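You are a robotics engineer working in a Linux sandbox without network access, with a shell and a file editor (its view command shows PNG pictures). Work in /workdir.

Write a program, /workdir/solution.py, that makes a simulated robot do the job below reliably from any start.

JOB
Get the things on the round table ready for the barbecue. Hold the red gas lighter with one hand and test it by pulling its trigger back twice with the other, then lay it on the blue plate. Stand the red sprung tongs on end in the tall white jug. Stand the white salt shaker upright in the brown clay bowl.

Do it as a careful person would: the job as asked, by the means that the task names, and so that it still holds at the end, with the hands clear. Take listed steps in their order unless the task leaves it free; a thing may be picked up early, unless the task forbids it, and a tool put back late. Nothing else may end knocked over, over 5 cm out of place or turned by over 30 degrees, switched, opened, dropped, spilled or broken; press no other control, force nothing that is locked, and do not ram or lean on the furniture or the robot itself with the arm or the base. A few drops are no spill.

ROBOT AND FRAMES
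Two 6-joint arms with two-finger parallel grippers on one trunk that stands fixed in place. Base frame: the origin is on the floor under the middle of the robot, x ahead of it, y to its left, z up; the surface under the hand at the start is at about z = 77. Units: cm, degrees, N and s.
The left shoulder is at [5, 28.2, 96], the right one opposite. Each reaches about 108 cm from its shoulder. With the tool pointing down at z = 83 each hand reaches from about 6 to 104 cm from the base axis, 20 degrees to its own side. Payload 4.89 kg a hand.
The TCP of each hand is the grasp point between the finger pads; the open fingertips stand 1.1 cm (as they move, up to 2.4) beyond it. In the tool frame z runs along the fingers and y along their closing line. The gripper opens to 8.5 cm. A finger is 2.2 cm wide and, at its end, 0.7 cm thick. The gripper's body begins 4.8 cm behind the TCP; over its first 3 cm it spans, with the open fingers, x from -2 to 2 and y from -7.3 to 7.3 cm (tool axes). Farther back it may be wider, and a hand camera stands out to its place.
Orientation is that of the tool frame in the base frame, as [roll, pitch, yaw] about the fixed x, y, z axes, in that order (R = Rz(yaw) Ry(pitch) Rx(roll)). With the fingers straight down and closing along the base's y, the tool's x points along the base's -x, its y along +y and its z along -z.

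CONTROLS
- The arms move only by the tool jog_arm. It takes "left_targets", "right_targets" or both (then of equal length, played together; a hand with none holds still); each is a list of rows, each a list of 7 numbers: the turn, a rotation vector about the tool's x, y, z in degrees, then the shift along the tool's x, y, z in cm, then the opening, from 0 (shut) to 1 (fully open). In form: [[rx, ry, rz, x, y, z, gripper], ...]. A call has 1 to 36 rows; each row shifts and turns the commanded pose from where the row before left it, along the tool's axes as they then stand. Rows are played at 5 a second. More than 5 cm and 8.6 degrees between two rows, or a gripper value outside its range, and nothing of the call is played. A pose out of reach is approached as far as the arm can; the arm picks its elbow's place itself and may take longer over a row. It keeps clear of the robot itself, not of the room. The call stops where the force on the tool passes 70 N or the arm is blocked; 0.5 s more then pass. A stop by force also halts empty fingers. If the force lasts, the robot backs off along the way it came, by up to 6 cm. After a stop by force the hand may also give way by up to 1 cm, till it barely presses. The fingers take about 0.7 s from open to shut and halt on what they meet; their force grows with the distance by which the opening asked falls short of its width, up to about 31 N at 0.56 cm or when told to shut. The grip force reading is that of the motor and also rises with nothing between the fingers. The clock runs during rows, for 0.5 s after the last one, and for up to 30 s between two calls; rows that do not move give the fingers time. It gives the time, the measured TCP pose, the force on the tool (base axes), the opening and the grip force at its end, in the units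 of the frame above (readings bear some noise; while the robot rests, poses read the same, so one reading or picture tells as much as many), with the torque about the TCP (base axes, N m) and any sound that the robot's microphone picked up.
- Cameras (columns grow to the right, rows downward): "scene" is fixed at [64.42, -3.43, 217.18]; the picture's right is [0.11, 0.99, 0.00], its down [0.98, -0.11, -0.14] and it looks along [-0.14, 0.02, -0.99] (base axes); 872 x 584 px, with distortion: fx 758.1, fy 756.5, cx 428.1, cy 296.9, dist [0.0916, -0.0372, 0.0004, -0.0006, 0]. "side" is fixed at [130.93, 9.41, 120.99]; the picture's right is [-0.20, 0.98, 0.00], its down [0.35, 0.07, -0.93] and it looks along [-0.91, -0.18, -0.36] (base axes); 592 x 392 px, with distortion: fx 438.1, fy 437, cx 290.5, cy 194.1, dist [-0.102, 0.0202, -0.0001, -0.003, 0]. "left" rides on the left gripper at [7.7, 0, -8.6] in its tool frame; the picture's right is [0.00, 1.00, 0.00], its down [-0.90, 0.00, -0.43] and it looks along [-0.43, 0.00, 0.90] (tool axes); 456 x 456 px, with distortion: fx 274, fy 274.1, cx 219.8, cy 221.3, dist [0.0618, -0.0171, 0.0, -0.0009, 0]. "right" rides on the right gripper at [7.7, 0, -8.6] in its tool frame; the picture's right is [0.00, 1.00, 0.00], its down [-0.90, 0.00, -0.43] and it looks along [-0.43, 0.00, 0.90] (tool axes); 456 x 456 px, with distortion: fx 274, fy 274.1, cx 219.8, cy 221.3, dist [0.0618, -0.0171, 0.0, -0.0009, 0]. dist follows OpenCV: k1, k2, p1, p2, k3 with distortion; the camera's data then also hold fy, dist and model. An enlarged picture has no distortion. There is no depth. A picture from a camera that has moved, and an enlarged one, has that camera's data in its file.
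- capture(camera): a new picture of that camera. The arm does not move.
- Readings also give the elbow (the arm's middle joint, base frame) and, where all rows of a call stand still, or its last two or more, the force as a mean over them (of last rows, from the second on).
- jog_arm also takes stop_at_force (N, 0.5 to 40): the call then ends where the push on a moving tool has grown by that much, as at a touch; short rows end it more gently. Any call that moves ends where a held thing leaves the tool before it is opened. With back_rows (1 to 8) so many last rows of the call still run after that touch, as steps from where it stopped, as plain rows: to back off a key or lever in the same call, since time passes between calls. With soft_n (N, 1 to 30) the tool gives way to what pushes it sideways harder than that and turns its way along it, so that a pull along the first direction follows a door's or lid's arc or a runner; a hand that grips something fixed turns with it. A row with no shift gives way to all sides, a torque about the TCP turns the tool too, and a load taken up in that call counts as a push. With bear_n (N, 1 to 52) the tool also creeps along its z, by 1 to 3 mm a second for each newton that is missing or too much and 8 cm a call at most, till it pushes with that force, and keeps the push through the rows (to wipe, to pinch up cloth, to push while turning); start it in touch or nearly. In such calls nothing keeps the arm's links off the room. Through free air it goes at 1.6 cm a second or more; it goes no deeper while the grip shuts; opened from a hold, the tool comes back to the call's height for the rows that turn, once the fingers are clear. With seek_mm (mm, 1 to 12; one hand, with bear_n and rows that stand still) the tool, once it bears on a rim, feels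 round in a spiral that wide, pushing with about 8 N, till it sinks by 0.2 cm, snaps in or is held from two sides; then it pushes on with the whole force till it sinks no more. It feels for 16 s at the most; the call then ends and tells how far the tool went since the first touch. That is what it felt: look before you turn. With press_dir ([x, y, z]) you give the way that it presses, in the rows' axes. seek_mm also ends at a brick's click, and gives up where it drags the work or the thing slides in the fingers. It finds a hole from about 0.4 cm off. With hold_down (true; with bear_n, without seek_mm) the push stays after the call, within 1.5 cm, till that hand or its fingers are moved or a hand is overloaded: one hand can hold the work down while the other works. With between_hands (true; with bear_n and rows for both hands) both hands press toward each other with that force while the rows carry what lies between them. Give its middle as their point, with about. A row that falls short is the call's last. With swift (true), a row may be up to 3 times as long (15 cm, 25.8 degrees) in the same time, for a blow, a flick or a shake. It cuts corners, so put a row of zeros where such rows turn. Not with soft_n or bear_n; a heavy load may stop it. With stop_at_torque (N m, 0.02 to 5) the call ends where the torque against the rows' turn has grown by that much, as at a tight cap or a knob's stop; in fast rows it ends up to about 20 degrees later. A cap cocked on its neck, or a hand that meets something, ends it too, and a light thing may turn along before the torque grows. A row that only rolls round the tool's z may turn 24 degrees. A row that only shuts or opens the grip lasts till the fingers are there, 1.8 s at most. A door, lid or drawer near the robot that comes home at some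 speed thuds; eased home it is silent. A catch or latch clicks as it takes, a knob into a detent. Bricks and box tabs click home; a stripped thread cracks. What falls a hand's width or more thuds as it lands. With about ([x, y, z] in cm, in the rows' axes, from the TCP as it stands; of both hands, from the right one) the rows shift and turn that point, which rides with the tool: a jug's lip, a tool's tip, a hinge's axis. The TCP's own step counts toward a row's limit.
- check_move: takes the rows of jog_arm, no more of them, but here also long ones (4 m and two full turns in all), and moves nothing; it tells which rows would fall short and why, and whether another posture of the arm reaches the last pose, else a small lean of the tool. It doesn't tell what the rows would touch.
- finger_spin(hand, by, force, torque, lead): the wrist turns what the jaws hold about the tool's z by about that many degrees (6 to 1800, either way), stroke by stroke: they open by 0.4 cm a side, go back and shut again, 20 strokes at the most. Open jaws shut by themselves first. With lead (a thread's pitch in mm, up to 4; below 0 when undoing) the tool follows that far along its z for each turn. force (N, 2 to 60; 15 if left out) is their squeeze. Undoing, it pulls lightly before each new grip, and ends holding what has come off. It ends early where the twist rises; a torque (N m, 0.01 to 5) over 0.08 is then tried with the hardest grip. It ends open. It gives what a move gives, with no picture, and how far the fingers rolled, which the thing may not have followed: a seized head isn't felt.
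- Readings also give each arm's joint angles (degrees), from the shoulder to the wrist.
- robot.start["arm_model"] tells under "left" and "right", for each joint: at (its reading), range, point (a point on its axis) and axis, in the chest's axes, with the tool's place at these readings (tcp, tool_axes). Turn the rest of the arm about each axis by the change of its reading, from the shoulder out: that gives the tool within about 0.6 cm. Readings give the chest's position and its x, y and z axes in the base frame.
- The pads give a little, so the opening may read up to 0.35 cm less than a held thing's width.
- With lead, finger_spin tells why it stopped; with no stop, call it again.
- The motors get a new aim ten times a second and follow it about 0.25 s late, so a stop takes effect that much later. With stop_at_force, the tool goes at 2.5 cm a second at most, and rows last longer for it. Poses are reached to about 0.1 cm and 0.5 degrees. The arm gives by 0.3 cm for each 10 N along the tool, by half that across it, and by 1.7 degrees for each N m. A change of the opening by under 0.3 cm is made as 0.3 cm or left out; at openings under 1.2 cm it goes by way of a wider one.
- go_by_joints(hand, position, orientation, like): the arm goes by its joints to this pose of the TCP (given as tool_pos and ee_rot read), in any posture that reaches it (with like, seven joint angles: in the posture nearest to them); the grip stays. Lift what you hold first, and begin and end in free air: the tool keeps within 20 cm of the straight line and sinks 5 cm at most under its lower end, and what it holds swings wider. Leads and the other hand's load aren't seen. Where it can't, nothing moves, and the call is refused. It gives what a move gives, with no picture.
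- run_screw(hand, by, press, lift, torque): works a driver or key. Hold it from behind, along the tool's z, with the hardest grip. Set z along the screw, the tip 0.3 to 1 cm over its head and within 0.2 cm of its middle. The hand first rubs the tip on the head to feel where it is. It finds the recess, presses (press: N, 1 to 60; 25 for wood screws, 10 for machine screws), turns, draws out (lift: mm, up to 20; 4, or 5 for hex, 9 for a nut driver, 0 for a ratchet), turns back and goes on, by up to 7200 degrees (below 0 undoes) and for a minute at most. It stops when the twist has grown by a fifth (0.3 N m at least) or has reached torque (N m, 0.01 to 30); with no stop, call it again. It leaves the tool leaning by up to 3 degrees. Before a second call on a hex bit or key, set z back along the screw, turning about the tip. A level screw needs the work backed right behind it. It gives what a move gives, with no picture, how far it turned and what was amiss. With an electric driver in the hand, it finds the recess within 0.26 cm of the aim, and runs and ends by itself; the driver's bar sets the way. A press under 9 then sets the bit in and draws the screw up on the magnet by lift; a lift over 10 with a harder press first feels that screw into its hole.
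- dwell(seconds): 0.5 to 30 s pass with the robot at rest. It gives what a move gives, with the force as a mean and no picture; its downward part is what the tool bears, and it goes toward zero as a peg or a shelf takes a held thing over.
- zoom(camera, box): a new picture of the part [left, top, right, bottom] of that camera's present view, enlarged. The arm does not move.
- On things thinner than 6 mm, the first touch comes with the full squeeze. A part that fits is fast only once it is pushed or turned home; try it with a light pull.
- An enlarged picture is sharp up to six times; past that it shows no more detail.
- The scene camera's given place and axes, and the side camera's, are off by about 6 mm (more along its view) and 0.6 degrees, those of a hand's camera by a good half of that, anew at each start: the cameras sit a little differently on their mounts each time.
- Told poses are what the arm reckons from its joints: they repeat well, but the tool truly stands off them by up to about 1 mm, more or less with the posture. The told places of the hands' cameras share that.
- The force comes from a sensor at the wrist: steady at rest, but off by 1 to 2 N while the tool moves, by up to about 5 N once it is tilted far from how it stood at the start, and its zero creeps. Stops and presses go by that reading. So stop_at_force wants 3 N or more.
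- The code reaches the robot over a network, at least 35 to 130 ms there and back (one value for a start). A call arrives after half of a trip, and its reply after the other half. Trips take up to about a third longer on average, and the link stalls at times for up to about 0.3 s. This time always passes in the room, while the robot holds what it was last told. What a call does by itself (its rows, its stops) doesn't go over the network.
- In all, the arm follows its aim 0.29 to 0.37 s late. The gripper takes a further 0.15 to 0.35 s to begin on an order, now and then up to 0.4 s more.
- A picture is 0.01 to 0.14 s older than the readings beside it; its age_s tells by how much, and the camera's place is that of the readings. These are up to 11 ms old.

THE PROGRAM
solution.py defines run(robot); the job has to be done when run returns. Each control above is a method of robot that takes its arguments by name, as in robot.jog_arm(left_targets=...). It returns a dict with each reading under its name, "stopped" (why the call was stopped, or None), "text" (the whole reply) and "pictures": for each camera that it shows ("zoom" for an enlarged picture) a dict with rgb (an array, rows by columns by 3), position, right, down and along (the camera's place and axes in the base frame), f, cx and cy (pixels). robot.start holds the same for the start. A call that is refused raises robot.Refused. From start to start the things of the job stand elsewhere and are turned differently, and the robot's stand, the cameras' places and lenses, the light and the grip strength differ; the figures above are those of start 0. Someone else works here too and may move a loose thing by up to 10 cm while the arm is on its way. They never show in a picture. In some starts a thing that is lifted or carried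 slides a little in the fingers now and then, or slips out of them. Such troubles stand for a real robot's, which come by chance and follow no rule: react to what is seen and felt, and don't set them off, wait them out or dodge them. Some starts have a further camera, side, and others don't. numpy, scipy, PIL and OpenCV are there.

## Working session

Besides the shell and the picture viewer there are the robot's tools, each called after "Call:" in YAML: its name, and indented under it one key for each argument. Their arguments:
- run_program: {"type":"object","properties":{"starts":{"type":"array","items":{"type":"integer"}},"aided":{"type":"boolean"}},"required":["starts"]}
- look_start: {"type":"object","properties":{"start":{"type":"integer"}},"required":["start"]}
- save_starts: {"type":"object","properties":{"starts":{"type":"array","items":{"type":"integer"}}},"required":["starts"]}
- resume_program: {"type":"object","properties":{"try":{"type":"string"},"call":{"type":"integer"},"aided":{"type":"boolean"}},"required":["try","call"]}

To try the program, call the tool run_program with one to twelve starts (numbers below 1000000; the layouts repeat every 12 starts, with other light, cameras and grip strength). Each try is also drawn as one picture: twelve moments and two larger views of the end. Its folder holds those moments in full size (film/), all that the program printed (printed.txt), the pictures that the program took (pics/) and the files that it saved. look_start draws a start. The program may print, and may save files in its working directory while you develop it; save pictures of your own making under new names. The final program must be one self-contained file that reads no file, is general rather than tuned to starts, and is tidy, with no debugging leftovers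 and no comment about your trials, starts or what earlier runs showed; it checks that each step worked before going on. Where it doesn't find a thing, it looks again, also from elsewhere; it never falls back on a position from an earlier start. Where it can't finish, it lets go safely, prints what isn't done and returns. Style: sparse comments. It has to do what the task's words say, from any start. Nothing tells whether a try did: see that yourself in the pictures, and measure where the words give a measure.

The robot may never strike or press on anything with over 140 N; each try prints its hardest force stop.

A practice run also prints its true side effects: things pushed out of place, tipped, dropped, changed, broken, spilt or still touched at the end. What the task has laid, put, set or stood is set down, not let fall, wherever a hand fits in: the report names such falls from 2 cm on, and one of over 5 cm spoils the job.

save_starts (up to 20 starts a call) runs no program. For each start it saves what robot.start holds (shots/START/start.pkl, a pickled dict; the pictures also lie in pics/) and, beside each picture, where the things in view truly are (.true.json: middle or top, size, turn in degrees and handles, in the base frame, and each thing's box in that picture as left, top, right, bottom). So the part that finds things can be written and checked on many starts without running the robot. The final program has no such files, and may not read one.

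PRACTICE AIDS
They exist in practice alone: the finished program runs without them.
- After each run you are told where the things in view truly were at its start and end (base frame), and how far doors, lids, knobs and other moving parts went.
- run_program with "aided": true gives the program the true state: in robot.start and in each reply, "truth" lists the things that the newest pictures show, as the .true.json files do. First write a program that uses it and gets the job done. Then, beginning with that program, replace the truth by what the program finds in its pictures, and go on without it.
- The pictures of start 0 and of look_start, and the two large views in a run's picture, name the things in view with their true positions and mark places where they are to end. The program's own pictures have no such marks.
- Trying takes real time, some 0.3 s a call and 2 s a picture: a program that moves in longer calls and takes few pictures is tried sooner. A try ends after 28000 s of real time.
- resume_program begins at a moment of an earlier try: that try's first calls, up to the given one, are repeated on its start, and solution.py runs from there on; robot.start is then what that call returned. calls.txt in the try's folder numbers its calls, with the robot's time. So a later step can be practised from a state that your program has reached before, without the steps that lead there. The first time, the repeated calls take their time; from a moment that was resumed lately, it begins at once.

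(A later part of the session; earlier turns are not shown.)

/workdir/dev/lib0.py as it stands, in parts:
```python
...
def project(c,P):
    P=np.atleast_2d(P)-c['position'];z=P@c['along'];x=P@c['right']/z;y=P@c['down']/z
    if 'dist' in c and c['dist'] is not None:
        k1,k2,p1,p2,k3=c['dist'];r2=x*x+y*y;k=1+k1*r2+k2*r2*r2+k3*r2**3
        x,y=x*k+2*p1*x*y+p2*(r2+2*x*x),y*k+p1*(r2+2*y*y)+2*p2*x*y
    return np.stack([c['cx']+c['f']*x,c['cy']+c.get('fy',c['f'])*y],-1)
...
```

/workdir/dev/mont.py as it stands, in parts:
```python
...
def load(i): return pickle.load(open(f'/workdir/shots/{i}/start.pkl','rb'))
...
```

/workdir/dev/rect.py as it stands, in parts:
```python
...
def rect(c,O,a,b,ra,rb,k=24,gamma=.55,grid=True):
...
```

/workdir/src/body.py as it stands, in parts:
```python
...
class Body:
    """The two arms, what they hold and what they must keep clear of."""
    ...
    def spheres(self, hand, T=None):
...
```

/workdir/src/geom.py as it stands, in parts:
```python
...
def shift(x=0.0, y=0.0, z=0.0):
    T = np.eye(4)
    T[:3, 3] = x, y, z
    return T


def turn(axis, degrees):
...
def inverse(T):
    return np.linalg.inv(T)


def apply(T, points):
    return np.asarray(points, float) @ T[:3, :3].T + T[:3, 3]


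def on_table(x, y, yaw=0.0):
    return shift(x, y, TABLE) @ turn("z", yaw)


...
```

```bash
cd /workdir && cat > dev/data.py <<'E'
import pickle,cv2,numpy as np,glob
def records(path):
    out=[]
    with open(path,'rb') as f:
        while True:
            try: out.append(pickle.load(f))
            except EOFError: break
    return out
def pic(r):
    p=dict(r['pic']);p['rgb']=cv2.imdecode(p.pop('png'),1);return p
E
python3 - <<'E'
import sys;sys.path.insert(0,'/workdir/dev')
from data import *
ims=[]
for s in range(1,13):
    R=records(f'/workdir/runs/008_start{s}/data.pkl')
    p=pic(R[0]);ims.append(cv2.resize(p['rgb'][...,::-1],(560,376),interpolation=cv2.INTER_AREA))
    print(s,len(R),p['rgb'].shape,np.round(p['position'],0),round(p['f']),{t:(np.round(v['centre'][:2]).tolist()) for t,v in R[-1]['truth'].items() if t not in ('gas lighter','tongs','salt shaker','lighter trigger')})
cv2.imwrite('/workdir/dev/a.png',np.vstack([np.hstack(ims[i:i+3]) for i in range(0,12,3)]))
E
```

```text
1 34 (584, 872, 3) [ 77.  34. 187.] 582 {'enamel plate': [49.0, -25.0], 'clay bowl': [81.0, -7.0], 'jug': [55.0, 45.0], 'tea sachet': [92.0, 24.0], 'sachet box': [89.0, 23.0], 'sugar jar': [105.0, 22.0], 'pepper shaker': [106.0, 6.0]}
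2 34 (584, 872, 3) [ 82.  23. 177.] 550 {'enamel plate': [58.0, -31.0], 'clay bowl': [90.0, -13.0], 'jug': [70.0, 26.0], 'tea sachet': [97.0, 19.0], 'sachet box': [94.0, 18.0], 'sugar jar': [110.0, 17.0], 'pepper shaker': [110.0, 1.0]}
3 34 (584, 872, 3) [ 82.  16. 197.] 528 {'enamel plate': [80.0, -12.0], 'clay bowl': [85.0, 30.0], 'jug': [48.0, 51.0], 'tea sachet': [73.0, 50.0], 'sachet box': [71.0, 47.0], 'sugar jar': [84.0, 58.0], 'pepper shaker': [98.0, 50.0]}
4 40 (584, 872, 3) [ 86. -18. 196.] 435 {'enamel plate': [49.0, -25.0], 'clay bowl': [92.0, -28.0], 'jug': [95.0, 4.0], 'tea sachet': [107.0, -16.0], 'sachet box': [104.0, -15.0], 'sugar jar': [115.0, -27.0], 'pepper shaker': [108.0, -43.0]}
5 34 (584, 872, 3) [ 44.   3. 179.] 654 {'enamel plate': [49.0, -23.0], 'clay bowl': [74.0, -9.0], 'jug': [55.0, 29.0], 'tea sachet': [94.0, 23.0], 'sachet box': [94.0, 23.0], 'pepper shaker': [99.0, 6.0], 'sugar jar': [110.0, 22.0]}
6 42 (584, 872, 3) [ 49.  23. 186.] 688 {'enamel plate': [51.0, -22.0], 'clay bowl': [76.0, -6.0], 'tea sachet': [86.0, 27.0], 'jug': [56.0, 10.0], 'sachet box': [89.0, 28.0], 'pepper shaker': [101.0, 7.0], 'sugar jar': [106.0, 27.0]}
7 34 (584, 872, 3) [ 66. -21. 185.] 669 {'enamel plate': [48.0, -28.0], 'clay bowl': [76.0, -14.0], 'jug': [64.0, 23.0], 'tea sachet': [94.0, 18.0], 'sachet box': [94.0, 18.0], 'pepper shaker': [96.0, 1.0], 'sugar jar': [110.0, 17.0]}
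8 37 (584, 872, 3) [ 77. -11. 187.] 494 {'enamel plate': [53.0, -28.0], 'clay bowl': [68.0, -4.0], 'jug': [67.0, 21.0], 'tea sachet': [92.0, 24.0], 'sachet box': [89.0, 23.0], 'pepper shaker': [98.0, 6.0], 'sugar jar': [105.0, 22.0]}
9 34 (584, 872, 3) [ 67.   2. 188.] 570 {'enamel plate': [60.0, -21.0], 'clay bowl': [90.0, -0.0], 'jug': [60.0, 37.0], 'tea sachet': [97.0, 24.0], 'sachet box': [94.0, 23.0], 'pepper shaker': [114.0, 6.0], 'sugar jar': [110.0, 22.0]}
10 35 (584, 872, 3) [ 81. -32. 198.] 376 {'enamel plate': [51.0, -25.0], 'clay bowl': [85.0, -27.0], 'jug': [95.0, 11.0], 'tea sachet': [107.0, -16.0], 'sachet box': [104.0, -15.0], 'sugar jar': [115.0, -27.0], 'pepper shaker': [109.0, -44.0]}
11 39 (584, 872, 3) [ 59. -15. 185.] 570 {'enamel plate': [59.0, -27.0], 'clay bowl': [76.0, -1.0], 'jug': [68.0, 30.0], 'tea sachet': [92.0, 19.0], 'sachet box': [89.0, 18.0], 'sugar jar': [105.0, 17.0], 'pepper shaker': [101.0, 6.0]}
12 34 (584, 872, 3) [ 62.  11. 181.] 580 {'enamel plate': [53.0, -29.0], 'clay bowl': [63.0, 7.0], 'jug': [51.0, 31.0], 'tea sachet': [92.0, 24.0], 'sachet box': [89.0, 23.0], 'pepper shaker': [90.0, 6.0], 'sugar jar': [105.0, 22.0]}
```

View /workdir/dev/a.png

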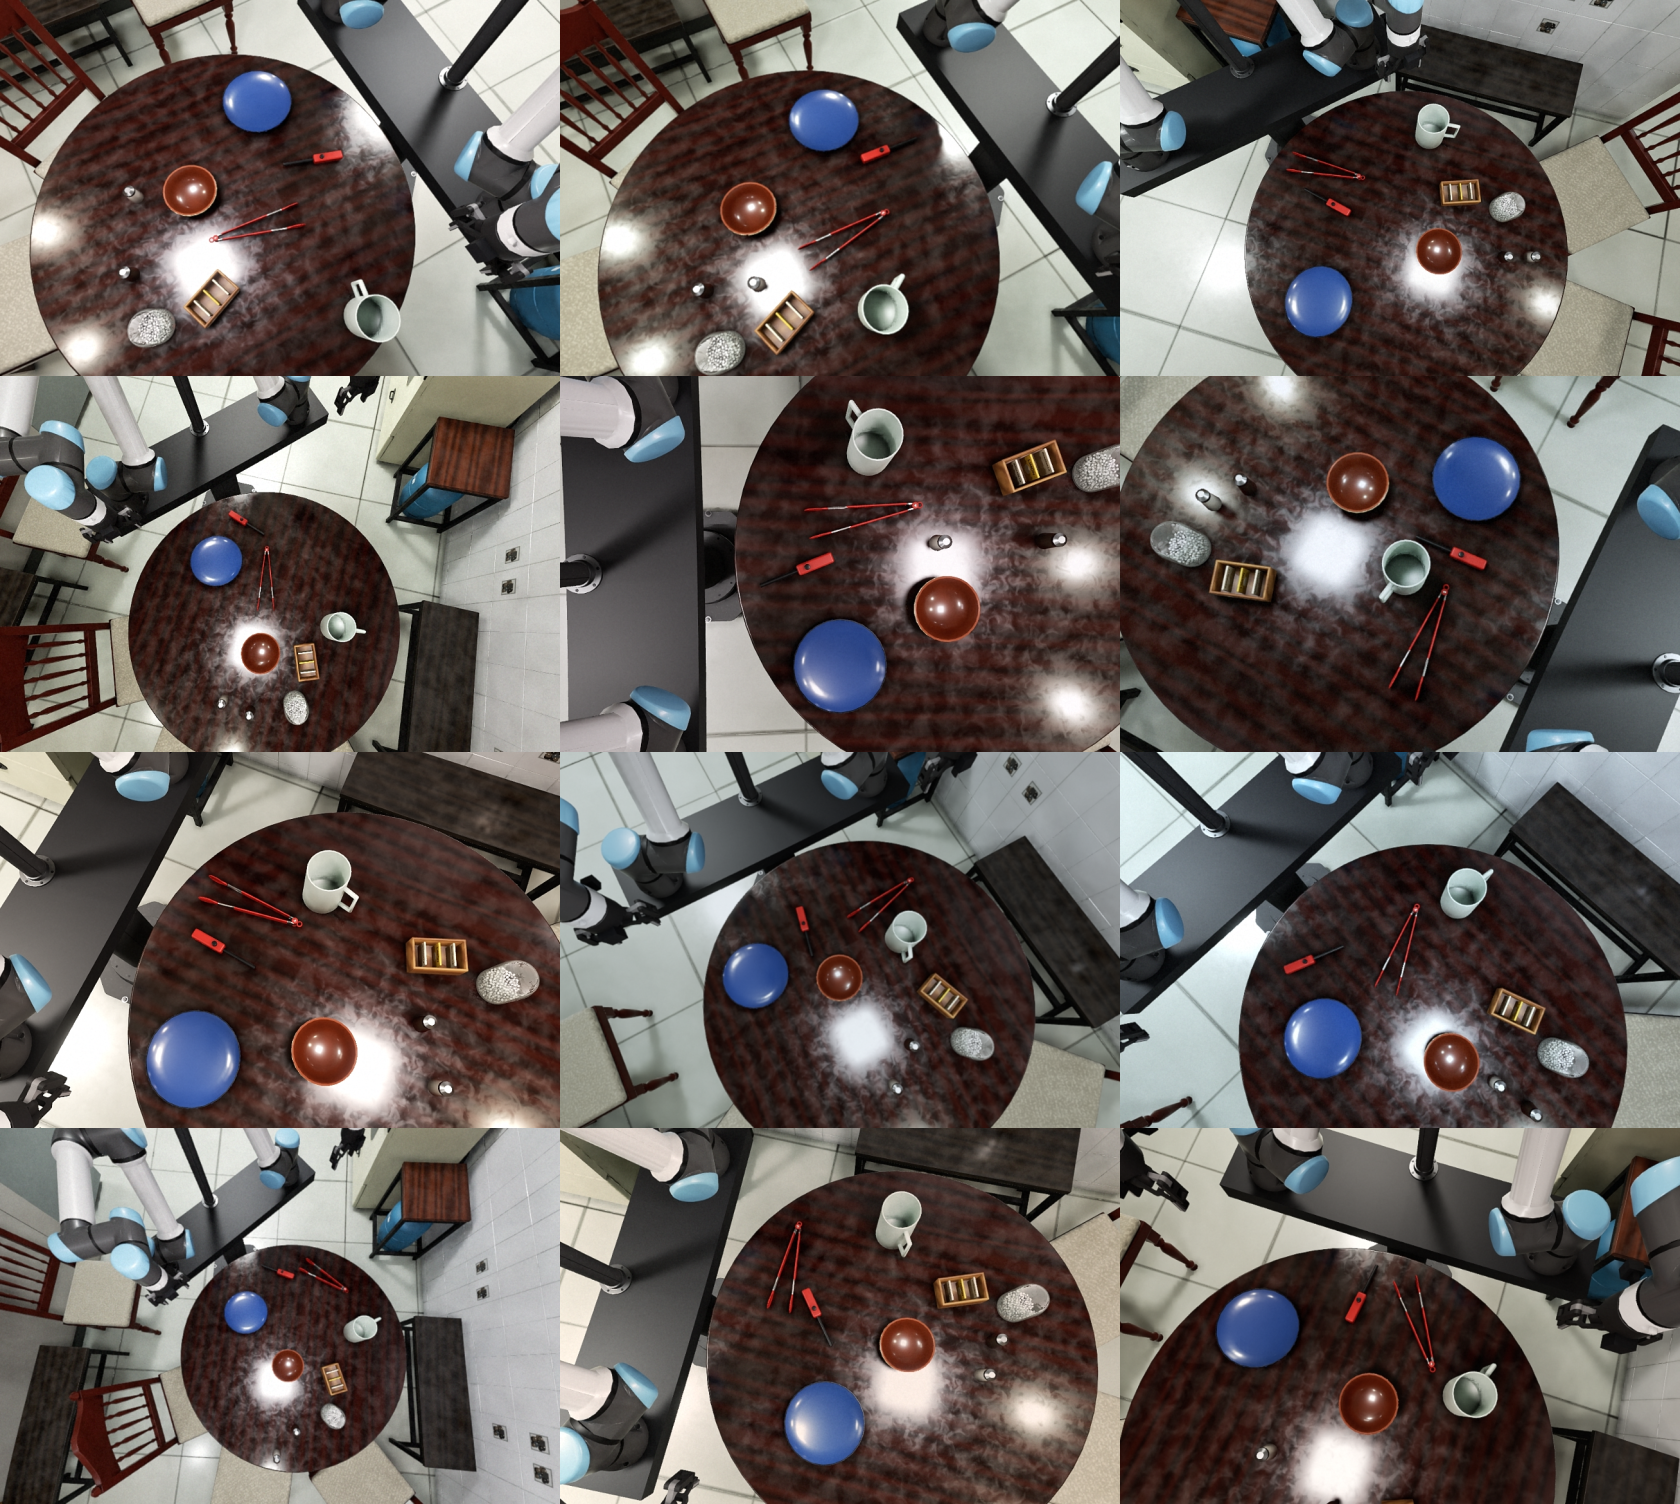

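```bash
cd /workdir && python3 - <<'E'
import sys;sys.path.insert(0,'/workdir/dev')
from data import *
ims=[]
R=records(f'/workdir/runs/008_start9/data.pkl')
for i,r in enumerate(R):
    if r['camera']=='scene':continue
    p=pic(r);im=cv2.resize(p['rgb'][...,::-1],(280,280),interpolation=cv2.INTER_AREA)
    cv2.putText(im,str(i),(3,15),0,.5,(0,255,255),1);ims.append(im)
while len(ims)%6: ims.append(ims[0]*0)
cv2.imwrite('/workdir/dev/a.png',np.vstack([np.hstack(ims[i:i+6]) for i in range(0,len(ims),6)]))
E
```

```text
(no output)
```

View /workdir/dev/a.png

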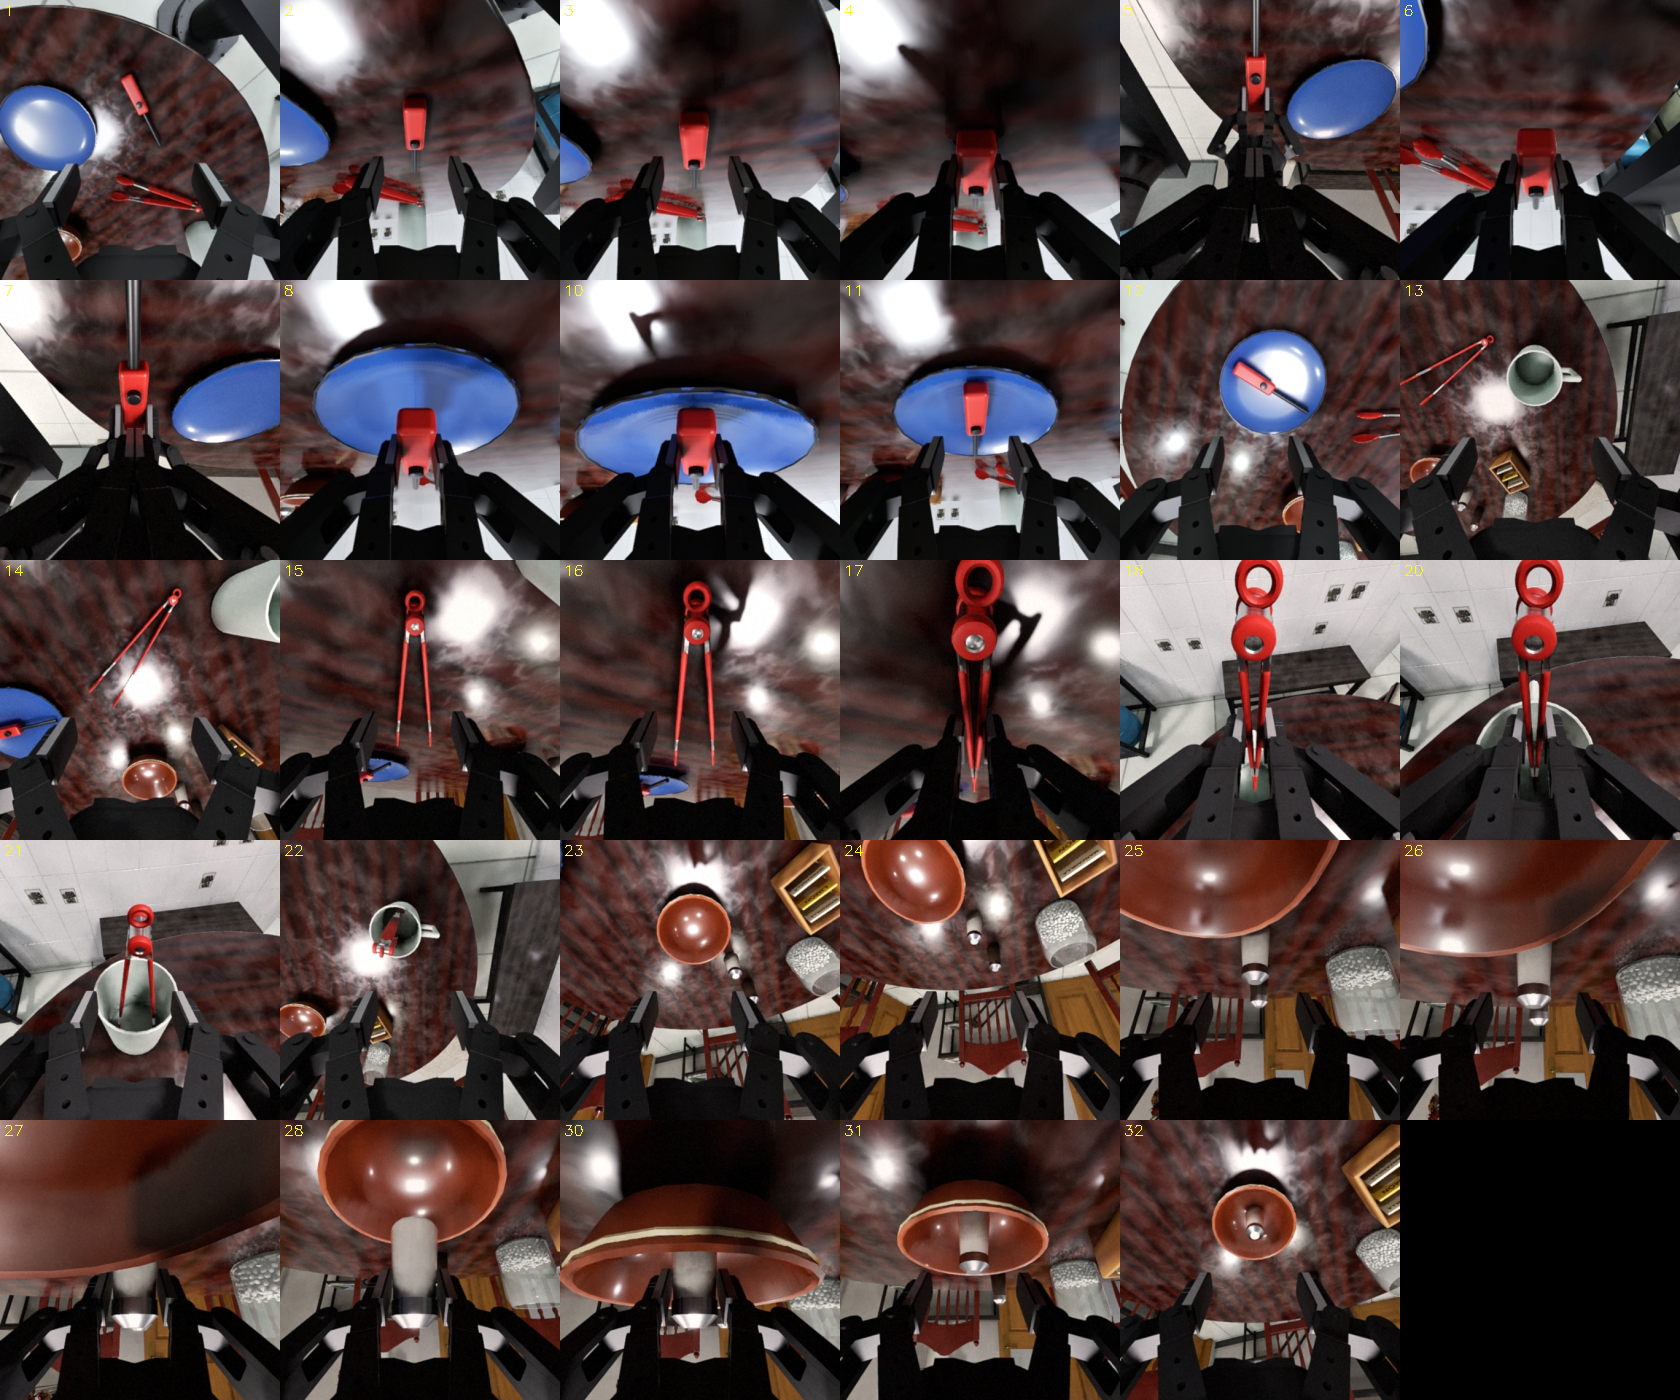

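```bash
cd /workdir && cat >> dev/data.py <<'E'
import sys;sys.path.insert(0,'/workdir/dev')
from lib0 import project,back
exec(open('/workdir/src/geom.py').read())
NAMES={'gas lighter':'lighter','tongs':'tongs','salt shaker':'salt','pepper shaker':'pepper','enamel plate':'plate','clay bowl':'bowl','jug':'jug'}
def true_pose(t):
    n=NAMES[t['name']];T=on_table(*t['centre'][:2],t['yaw'])
    return T@shift({'lighter':-4.75,'tongs':-11.4,'jug':-2.15}.get(n,0),-1.55*(n=='tongs'))
def truths(r): return {NAMES[n]:true_pose(t) for n,t in r['truth'].items() if n in NAMES}
E
python3 - <<'E'
import sys;sys.path.insert(0,'/workdir/dev')
from data import *
np.set_printoptions(linewidth=200,suppress=True)
def col(p,P):
    uv=project(p,P);h,w=p['rgb'].shape[:2];ok=(uv[:,0]>0)&(uv[:,0]<w-1)&(uv[:,1]>0)&(uv[:,1]<h-1)
    return p['rgb'][uv[ok,1].round().astype(int),uv[ok,0].round().astype(int)].astype(float)
g=lambda a,b,z:np.array([(x,y,z) for x in np.linspace(*a,15) for y in np.linspace(*b,15)])
for s in range(1,13):
    R=records(f'/workdir/runs/008_start{s}/data.pkl')
    for i in (0,1,3):
        r=R[i];p=pic(r);T=truths(r);o=[]
        c=col(p,apply(T['lighter'],g((-3.5,0),(-.8,.8),2.2)));o.append(np.percentile(c,70,axis=0) if len(c) else 0)
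        if i==0:
            c=col(p,apply(T['bowl'],g((-4,4),(-4,4),3)));o.append(np.median(c,0))
            c=col(p,apply(T['plate'],g((-6,6),(-6,6),1)));o.append(np.median(c,0))
            if 'jug' in T: c=col(p,apply(T['jug'],g((-3,3),(-3,3),16)));o.append(np.median(c,0))
            c=col(p,g((50,100),(-30,30),77));o.append(np.median(c,0));o.append(c[np.argsort(c[:,0]-c[:,1])[int(len(c)*.85)]])
        print(s,r['camera'],*[np.round(v).astype(int) for v in o],end=' | ')
    print()
E
```

```text
1 scene [234  85  78] [142  73  54] [ 62  95 173] [132 143 136] [72 49 44] [62 29 24] | 1 right [249 109 106] | 1 right [242 130 128] | 
2 scene [229  66  55] [127  68  53] [ 64  98 170] [137 151 137] [64 43 37] [76 46 40] | 2 right [255 157 151] | 2 right [147  60  56] | 
3 scene [209  61  54] [108  59  46] [ 67  98 164] [175 190 182] [58 44 40] [50 28 21] | 3 left [213 108 103] | 3 left [135  38  33] | 
4 scene [219  79  69] [118  64  49] [ 71 101 170] [56 35 29] [61 34 30] | 4 left 0 | 4 right [203  61  52] | 
5 scene [209  77  71] [116  59  48] [ 65  87 149] [67 77 67] [71 47 43] [78 48 43] | 5 left [255 139 137] | 5 left [166  75  72] | 
6 scene [194  62  57] [105  61  49] [ 44  74 143] [54 70 62] [63 52 47] [51 30 22] | 6 right [217  96  91] | 6 right [189 100  93] | 
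7 scene [227  60  48] [140  73  56] [ 82 110 175] [187 192 178] [77 45 38] [74 37 29] | 7 right [243  92  84] | 7 right [213 118 112] | 
8 scene [171  46  40] [98 53 40] [ 54  81 144] [157 172 167] [53 36 32] [53 32 29] | 8 right [231 104  99] | 8 right [207  91  84] | 
9 scene [189  51  47] [107  62  52] [ 59  91 166] [139 163 160] [60 48 50] [56 33 18] | 9 right [225 117 117] | 9 right [235  84  82] | 
10 scene [199  60  55] [121  66  55] [ 77 107 179] [55 34 30] [63 34 31] | 10 left 0 | 10 left [222  72  64] | 
11 scene [217  69  59] [127  65  49] [ 93 117 169] [166 173 159] [71 49 42] [56 25 18] | 11 left [241 145 143] | 11 left [252 110 100] | 
12 scene [25 12  8] [99 48 33] [ 48  72 131] [154 160 146] [54 37 32] [50 22 16] | 12 right [220 103  96] | 12 right [196  93  85] | 
```

```bash
cd /workdir && python3 - <<'E'
import sys;sys.path.insert(0,'/workdir/dev')
from data import *
from rect import rect
ims=[];c=[]
for s in range(1,13):
    R=records(f'/workdir/runs/008_start{s}/data.pkl')
    for i,r in enumerate(R[:18]):
        if r['camera']=='scene' or 'tongs' not in r['seen'] or r['truth']['tongs']['tilt']>3 or 'tongs' in [l[0] for l in r['loads'].values()]: continue
        T=truths(r)['tongs'];p=r['pic'];cam=apply(inverse(T),p['position'])
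        uv=project(p,apply(T,[(-2,0,1.5),(25,0,1.5),(12,0,1.5)]))
        if (uv<0).any() or (uv[:,0]>456).any() or (uv[:,1]>330).any(): continue
        c.append((s,i,cam,r,T));print(s,i,cam.round())
import pickle
E
```

```text
1 1 [41. 22. 39.]
1 2 [55. 13. 14.]
1 13 [ 39. -29.  47.]
1 14 [19. -2. 38.]
2 13 [ 7. 23. 47.]
2 14 [ 4.  4. 38.]
2 15 [-9. -0. 16.]
3 1 [ 4.  5. 39.]
3 2 [-13.  17.  14.]
3 14 [11. -8. 38.]
3 15 [-8.  0. 16.]
4 3 [-25. -28.  14.]
4 7 [-21. -11.  38.]
5 1 [29.  3. 39.]
5 5 [28. 25. 31.]
5 7 [28. 24. 22.]
5 13 [ 14. -17.  47.]
5 14 [17. -5. 38.]
6 1 [-16.   8.  39.]
6 6 [-21.   5.  15.]
6 14 [15.  6. 38.]
7 1 [22. 19. 39.]
7 6 [15. 26. 15.]
7 14 [17. -5. 38.]
8 4 [ 47. -13.  39.]
8 9 [56. -6. 16.]
8 17 [ 7. -6. 38.]
9 2 [ 38. -39.  14.]
9 13 [-12.   5.  47.]
9 14 [ 5. -4. 38.]
9 15 [-8.  0. 16.]
10 2 [33.  4. 38.]
10 6 [40. 25. 31.]
10 8 [39. 24. 22.]
10 15 [17. -5. 38.]
10 16 [-9.  0. 16.]
12 1 [28. 18. 39.]
12 6 [27. 32. 16.]
12 14 [13. -8. 38.]
```

```bash
cd /workdir && python3 - <<'E'
import sys;sys.path.insert(0,'/workdir/dev')
from data import *
from rect import rect
ims=[]
for s,i,mode in ((2,14,'top'),(9,15,'top'),(7,6,'side'),(12,6,'side'),(5,7,'side')):
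    r=records(f'/workdir/runs/008_start{s}/data.pkl')[i];T=truths(r)['tongs'];p=pic(r)
    if mode=='top': im=rect(p,apply(T,(0,0,2.0)),T[:3,0],T[:3,1],(-4,28),(-4.5,4.5),k=30,gamma=.7)
    else:
        A=T@shift(0,.5)@turn('z',6.7);im=rect(p,A[:3,3],A[:3,0],-A[:3,2],(-4,28),(-4,1),k=30,gamma=.7)
    ims.append(im[...,::-1])
cv2.imwrite('/workdir/dev/a.png',np.vstack(ims))
E
```

```text
(no output)
```

View /workdir/dev/a.png

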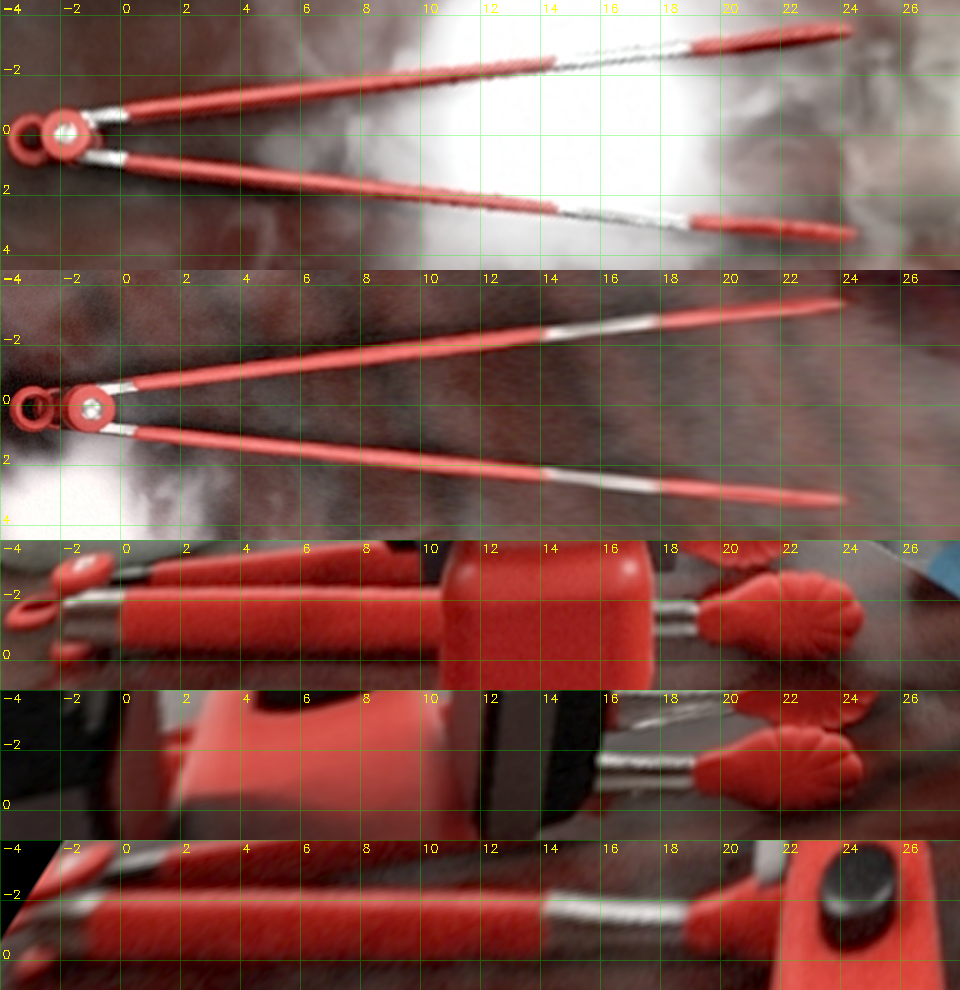

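```bash
cd /workdir && python3 - <<'E'
import sys;sys.path.insert(0,'/workdir/dev')
from data import *
from rect import rect
ims=[]
for s in range(1,13):
    R=records(f'/workdir/runs/008_start{s}/data.pkl')
    for i,r in enumerate(R):
        for n in ('salt shaker','pepper shaker'):
            if n not in r['seen'] or r['truth'][n]['tilt']>3 or 'salt' in [l[0] for l in r['loads'].values()]: continue
            if r['camera']=='scene' and i>0: continue
            c=np.array(r['truth'][n]['centre']);p=r['pic'];d=c-p['position'];D=np.linalg.norm(d);d/=D
            if r['camera']!='scene' and (D>60 or d[2]>-.45): continue
            a=np.cross(d,(0,0,1));a/=np.linalg.norm(a);b=np.cross(d,a)
            im=rect(pic(r),c,a,b,(-4,4),(-6,6),k=12,gamma=.8,grid=False)[...,::-1].copy()
            cv2.putText(im,f'{s}.{i} {D:.0f} {np.degrees(np.arccos(-d[2])):.0f}',(1,10),0,.35,(0,255,255),1);ims.append((r['camera']=='scene',n,im))
ims=[i[2] for i in sorted(ims,key=lambda e:e[:2])];print(len(ims))
while len(ims)%17: ims.append(ims[0]*0)
cv2.imwrite('/workdir/dev/a.png',np.vstack([np.hstack(ims[i:i+17]) for i in range(0,len(ims),17)]))
E
```

```text
177
```

View /workdir/dev/a.png

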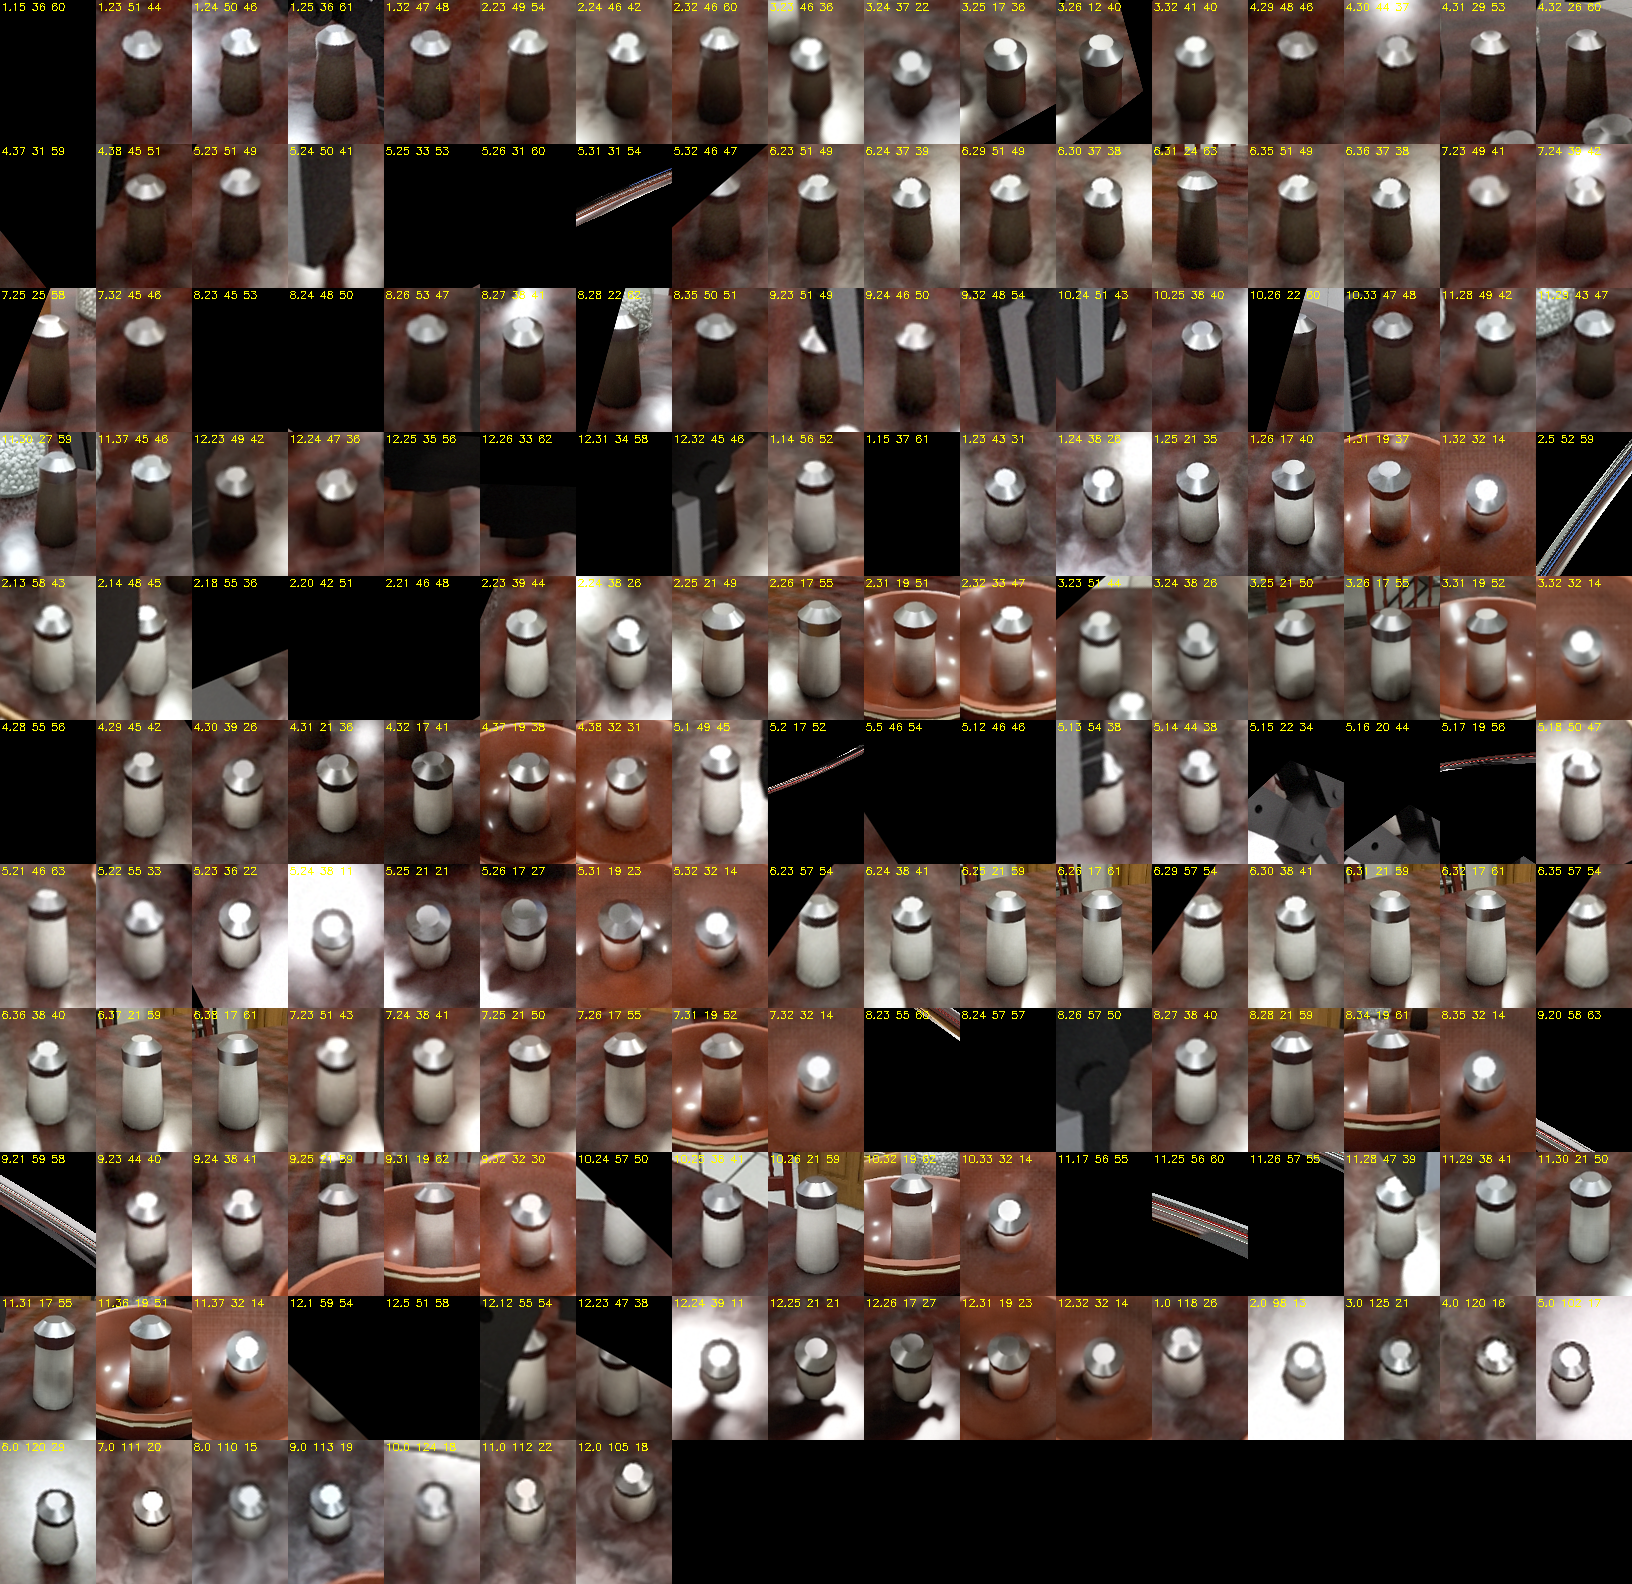

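```bash
cd /workdir && cat > src/view.py <<'E'


# ---------------------------------------------------------------- pictures

def ramp(values, low, high):
    return np.clip((values - low) / (high - low), 0, 1)


def blur(image, sigma):
    return cv2.GaussianBlur(image, (0, 0), sigma)


class View:
    """An undistorted picture with its colour maps; `clear` is 0 where the robot may be in the way."""

    def __init__(self, picture, robot_spheres):
        self.position = np.array(picture["position"], float)
        self.f = picture["f"]
        K = np.array([[self.f, 0, picture["cx"]], [0, picture.get("fy") or self.f, picture["cy"]], [0, 0, 1]])
        axes = np.array([picture[key] for key in ("right", "down", "along")], float)
        self.matrix = K @ np.column_stack([axes, -axes @ self.position])
        rgb = np.asarray(picture["rgb"], np.float32)
        self.shape = rgb.shape[:2]
        self.clear = np.ones(self.shape, np.float32)
        if picture.get("dist") is not None:
            rgb, self.clear = (cv2.undistort(i, K, np.array(picture["dist"], float)) for i in (rgb, self.clear))
            self.clear = np.float32(self.clear > 0.99)
        for *centre, radius in robot_spheres:
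            if (np.array(centre) - self.position) @ axes[2] > radius + 0.5:
                self.paint(self.clear, centre + 1.1 * radius * BALL, 0)
        r, g, b = cv2.split(rgb)
        self.white = rgb.min(axis=2)
        self.grey = np.log(rgb.mean(axis=2) + 15)
        self.red = r - g - 1.5 * np.maximum(g - b - 0.05 * r, 0)
        self.tints = {
            "plate": ramp((b - r) / (b + 30), 0.08, 0.25),
            "bowl": ramp(r - b, 28, 42) * ramp(g - b, 2, 8) * ramp((r - g) / (r - b + 0.01), 0.45, 0.6),
            "jug": ramp(self.white, 40, 80) * ramp((g - r) / (g + 30), -0.06, -0.01) * ramp(g - b, -20, -10),
            "table": ramp(r - g, 2, 8) * ramp(g, 90, 60),
        }

    def pixels(self, points):
        p = np.asarray(points) @ self.matrix[:, :3].T + self.matrix[:, 3]
        return np.where(p[..., 2:] > 0.5, p[..., :2] / np.maximum(p[..., 2:], 0.5), -1e4)

    def paint(self, image, points, value, origin=(0, 0)):
        """Fill the outline of a convex body."""
        uv = self.pixels(points)
        uv = uv[abs(uv).max(axis=1) < 5000]
        if len(uv) > 2:
            cv2.fillConvexPoly(image, cv2.convexHull(np.int32((uv - origin) * 16)), value, cv2.LINE_AA, 4)

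    def sample(self, image, points):
        uv = np.float32(self.pixels(points))
        flat = uv.reshape(-1, uv.shape[-2], 2)
        parts = [cv2.remap(image, flat[i:i + 30000], None, cv2.INTER_LINEAR) for i in range(0, len(flat), 30000)]
        return np.vstack(parts).reshape(uv.shape[:-1])

    def scale(self, point):
        """Pixels to a centimetre."""
        return self.f / np.linalg.norm(point - self.position)


def ball():
    points = np.array([p for p in itertools.product((-1, -0.4, 0.4, 1), repeat=3) if 1 in np.abs(p)])
    return points / np.linalg.norm(points, axis=1)[:, None]


BALL = ball()


def grid(centre, half, step, z):
    """Points of a level square; rows run along y and columns along x."""
    ticks = np.arange(-round(half / step), round(half / step) + 1) * step
    x, y = np.meshgrid(centre[0] + ticks, centre[1] + ticks)
    return np.dstack([x, y, np.full_like(x, z)])


def match(image, kernel):
    return cv2.filter2D(image, -1, np.float32(kernel), borderType=cv2.BORDER_CONSTANT)


def find_rim(view, tint, radius, height, centre, reach):
    """Score and middle of the best level circle of this radius that is filled with the tint."""
    step = max(radius / 50, 0.15)
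    points = grid(centre, reach + radius + 1, step, TABLE + height)
    clear = cv2.erode(view.sample(view.clear, points), np.ones((5, 5)))
    grey = blur(view.sample(view.grey, points), 1.0)
    tint = view.sample(view.tints[tint], points)
    slope = cv2.Sobel(grey, -1, 1, 0) + 1j * cv2.Sobel(grey, -1, 0, 1)
    edges = clear * slope ** 2 / (abs(slope) ** 2 + 0.3 ** 2)
    offsets = grid((0, 0), radius + 1, step, 0) @ (1, 1j, 0)
    ring = np.exp(-0.5 * ((abs(offsets) - radius) / (1.2 * step)) ** 2)
    ring /= ring.sum()
    along = ring * np.exp(2j * np.angle(offsets))
    inside = (abs(offsets) < 0.97 * radius) & (abs(offsets) > 0.7 * radius)
    round_ = (match(edges.real, along.real) + match(edges.imag, along.imag)) / np.maximum(match(clear, ring), 0.6)
    filled = match(tint * clear, inside / inside.sum()) / np.maximum(match(clear, inside / inside.sum()), 0.6)
    score = round_ * filled * (np.linalg.norm(points[..., :2] - centre[:2], axis=2) <= reach)
    best = np.unravel_index(score.argmax(), score.shape)
    return score[best], points[best][:2]
E
cat > dev/vis.py <<'E'
import sys;sys.path.insert(0,'/workdir/dev')
from data import *
for f in ('body','view'): exec(open(f'/workdir/src/{f}.py').read())
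np.set_printoptions(linewidth=200,suppress=True,precision=2)
class Fake:
    def __init__(s,n): s.start=pickle.load(open(f'/workdir/shots/{n%20}/start.pkl','rb'))
_b={}
def body(n):
    if n not in _b: _b[n]=Body(Fake(n))
    return _b[n]
def view_of(r,n):
    b=body(n);b.now=r['now'];b.loads={}
    return View(pic(r),np.vstack([b.spheres(h) for h in HANDS]))
def show(ims,cols,out='/workdir/dev/a.png'):
    ims=[np.uint8(np.clip(i if i.ndim==3 else np.dstack([i]*3),0,255)) for i in ims]
    while len(ims)%cols: ims.append(ims[0]*0)
    cv2.imwrite(out,np.vstack([np.hstack(ims[i:i+cols]) for i in range(0,len(ims),cols)]))
E
python3 - <<'E'
exec(open('/workdir/dev/vis.py').read())
import time
for s in range(1,13):
    R=records(f'/workdir/runs/008_start{s}/data.pkl');r=R[0];v=view_of(r,s);T=truths(R[5]);T.update(truths(r))
    t=time.time()
    best=max([(*find_rim(v,'table',rad,0,np.array([80,0]),45),rad) for rad in (50,51,52,53,54,55,56)],key=lambda e:e[0]);o=[f'table {best[0]:.2f} {best[1]} {best[2]}']
    for n,rad,h in (('plate',10.8,2.3),('bowl',7.2,6.1),('jug',5.1,16)):
        sc,c=find_rim(v,n,rad,h,best[1],52);o.append(f'{n} {sc:.2f} {c-T[n][:2,3] if n in T else c}')
    print(s,*o,round(time.time()-t,1))
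E
```

```text
1 table 0.45 [76.64  3.36] 56 plate 0.81 [ 1.54 -0.57] bowl 0.84 [ 1.54 -0.24] jug 0.60 [ 0.62 -0.11] 1.1
2 table 0.52 [80.   -1.12] 56 plate 0.84 [-0.88  0.52] bowl 0.85 [-1.05 -0.42] jug 0.63 [-0.13  0.04] 1.4
3 table 0.54 [76.64 23.52] 56 plate 0.83 [0.34 0.41] bowl 0.92 [ 0.54 -0.23] jug 0.75 [0.6  0.09] 1.1
4 table 0.77 [ 80.   -19.04] 56 plate 0.84 [-0.07  0.04] bowl 0.95 [-0.3  -0.54] jug 0.72 [ 0.37 -0.32] 1.0
5 table 0.27 [76.82  4.24] 53 plate 0.84 [-0.04  0.89] bowl 0.87 [-0.33  1.34] jug 0.70 [-0.44  0.93] 1.4
6 table 0.43 [73.4  7.7] 55 plate 0.87 [-0.93 -0.11] bowl 0.84 [-1.2  -0.55] jug 0.68 [-0.91 -0.43] 1.0
7 table 0.45 [77.84 -2.16] 54 plate 0.79 [-0.37 -0.36] bowl 0.90 [-0.16 -0.66] jug 0.74 [-0.13 -0.51] 1.0
8 table 0.62 [75.52  2.24] 56 plate 0.85 [ 1.02 -1.  ] bowl 0.85 [ 0.22 -0.81] jug 0.75 [ 0.15 -1.2 ] 1.0
9 table 0.59 [80.    3.36] 56 plate 0.87 [0.16 0.57] bowl 0.90 [0.   0.31] jug 0.70 [0.04 0.63] 1.1
10 table 0.69 [ 80.  -19.8] 55 plate 0.84 [ 0.39 -0.55] bowl 0.84 [ 0.25 -0.75] jug 0.69 [ 0.2  -0.55] 1.3
11 table 0.59 [75.52 -1.12] 56 plate 0.68 [-0.14  0.31] bowl 0.88 [0.22 0.28] jug 0.70 [0.28 1.03] 1.3
12 table 0.55 [72.44  0.  ] 54 plate 0.81 [ 0.83 -2.1 ] bowl 0.86 [ 0.19 -1.95] jug 0.63 [ 0.38 -1.93] 1.2
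```

```bash
cd /workdir && python3 - <<'E'
exec(open('/workdir/dev/vis.py').read())
res={n:[] for n in ('plate','bowl','jug')};fp={n:[] for n in res}
for s in range(1,13):
    R=records(f'/workdir/runs/008_start{s}/data.pkl')
    for i,r in enumerate(R):
        v=view_of(r,s);T=truths(R[13]);T.update(truths(r))
        for n,rad,h in (('plate',10.8,2.3),('bowl',7.2,6.1),('jug',5.1,16)):
            if n not in T: continue
            P=T[n][:3,3]+(0,0,h);pts=P+np.array(ring(rad,0,0,24))[:,:3];vis=v.sample(v.clear,pts).mean()
            d=v.position-P;ang=np.degrees(np.arccos(d[2]/np.linalg.norm(d)))
            if vis>.6 and ang<62:
                sc,c=find_rim(v,n,rad,h,P,13);res[n].append((s,i,r['camera']=='scene',ang,vis,sc,*(c-P[:2]),np.linalg.norm(c-P[:2])))
            if i in (0,1,13,14,23,24):
                keep=v.clear.copy();v.paint(v.clear,np.vstack([P+np.array(ring(rad+1,z,0,24))[:,:3] for z in (0,-h)]),0)
                sc,c=find_rim(v,n,rad,h,np.array([80,0]),60);fp[n].append((sc,s,i,*c));v.clear=keep
for n in res:
    a=np.array(res[n]);print(n,len(a));hand=a[a[:,2]==0]
    print(' hand err pct',np.percentile(hand[:,-1],[50,90,100]),'score pct',np.percentile(a[:,5],[0,5,50]));print(a[np.argsort(a[:,5])[:4]]);print(hand[np.argsort(-hand[:,-1])[:4]])
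    print(' fp',np.array(sorted(fp[n])[-4:]))
E
```

```text
plate 111
 hand err pct [0.48 1.16 1.65] score pct [0.27 0.44 0.77]
[[ 3.    8.    0.   60.85  0.85  0.27 -0.43  0.86  0.97]
 [ 3.   11.    0.   60.84  0.87  0.3   0.86  1.3   1.56]
 [12.    8.    0.   60.65  0.83  0.32  0.43 -0.43  0.61]
 [ 2.    8.    0.   60.56  0.88  0.33  0.43 -0.86  0.97]]
[[ 9.    7.    0.   56.84  0.71  0.62 -0.65  1.51  1.65]
 [ 3.   11.    0.   60.84  0.87  0.3   0.86  1.3   1.56]
 [ 3.    1.    0.   47.37  1.    0.8  -0.86  1.08  1.38]
 [ 8.   10.    0.   57.66  0.62  0.52 -0.22  1.3   1.31]]
 fp [[  0.01   1.     0.    51.7  -25.92]
 [  0.04   4.     0.    83.02  59.62]
 [  0.08  12.     0.    53.65 -31.97]
 [  0.14  10.     0.    72.66  58.97]]
bowl 137
 hand err pct [0.34 0.76 1.54] score pct [0.45 0.54 0.83]
[[12.   28.    0.   23.69  0.83  0.45  0.    0.45  0.45]
 [ 4.   34.    0.   33.86  0.96  0.46  0.    0.    0.  ]
 [ 9.   28.    0.   50.21  0.88  0.46 -0.75 -0.15  0.76]
 [ 4.   36.    0.   56.29  0.67  0.51 -0.3  -0.3   0.42]]
[[ 9.   14.    0.   52.94  1.    0.65 -1.35  0.75  1.54]
 [ 3.   31.    0.   56.59  1.    0.67 -1.05  0.    1.05]
 [10.    2.    0.   59.69  0.62  0.73 -0.6   0.75  0.96]
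 [ 9.   32.    0.   31.93  1.    0.84 -0.9   0.15  0.91]]
 fp [[ 0.21  9.   23.   91.85 22.5 ]
 [ 0.22 11.   23.   75.65 55.5 ]
 [ 0.22  7.    0.   93.2  16.65]
 [ 0.28 12.   24.   87.95 21.45]]
jug 96
 hand err pct [0.38 0.76 0.91] score pct [0.36 0.44 0.64]
[[10.   23.    0.   30.87  1.    0.36  0.15  0.    0.15]
 [ 9.   22.    0.   13.51  1.    0.41 -0.6   0.15  0.62]
 [11.   26.    0.   16.75  0.88  0.42  0.    0.45  0.45]
 [ 1.   29.    1.   14.91  1.    0.43  0.6  -0.15  0.62]]
[[ 8.   26.    0.   50.6   0.62  0.54  0.15  0.9   0.91]
 [ 3.   21.    0.   25.78  0.81  0.46  0.3   0.75  0.81]
 [ 3.   22.    0.   11.5   1.    0.64 -0.75  0.15  0.76]
 [ 3.   13.    0.   13.86  1.    0.73 -0.75  0.15  0.76]]
 fp [[  0.41   5.    23.    97.85 -23.85]
 [  0.42  12.     0.    69.65 -49.95]
 [  0.44   6.    24.   107.45  -2.1 ]
 [  0.47   2.     0.   107.    17.55]]
```

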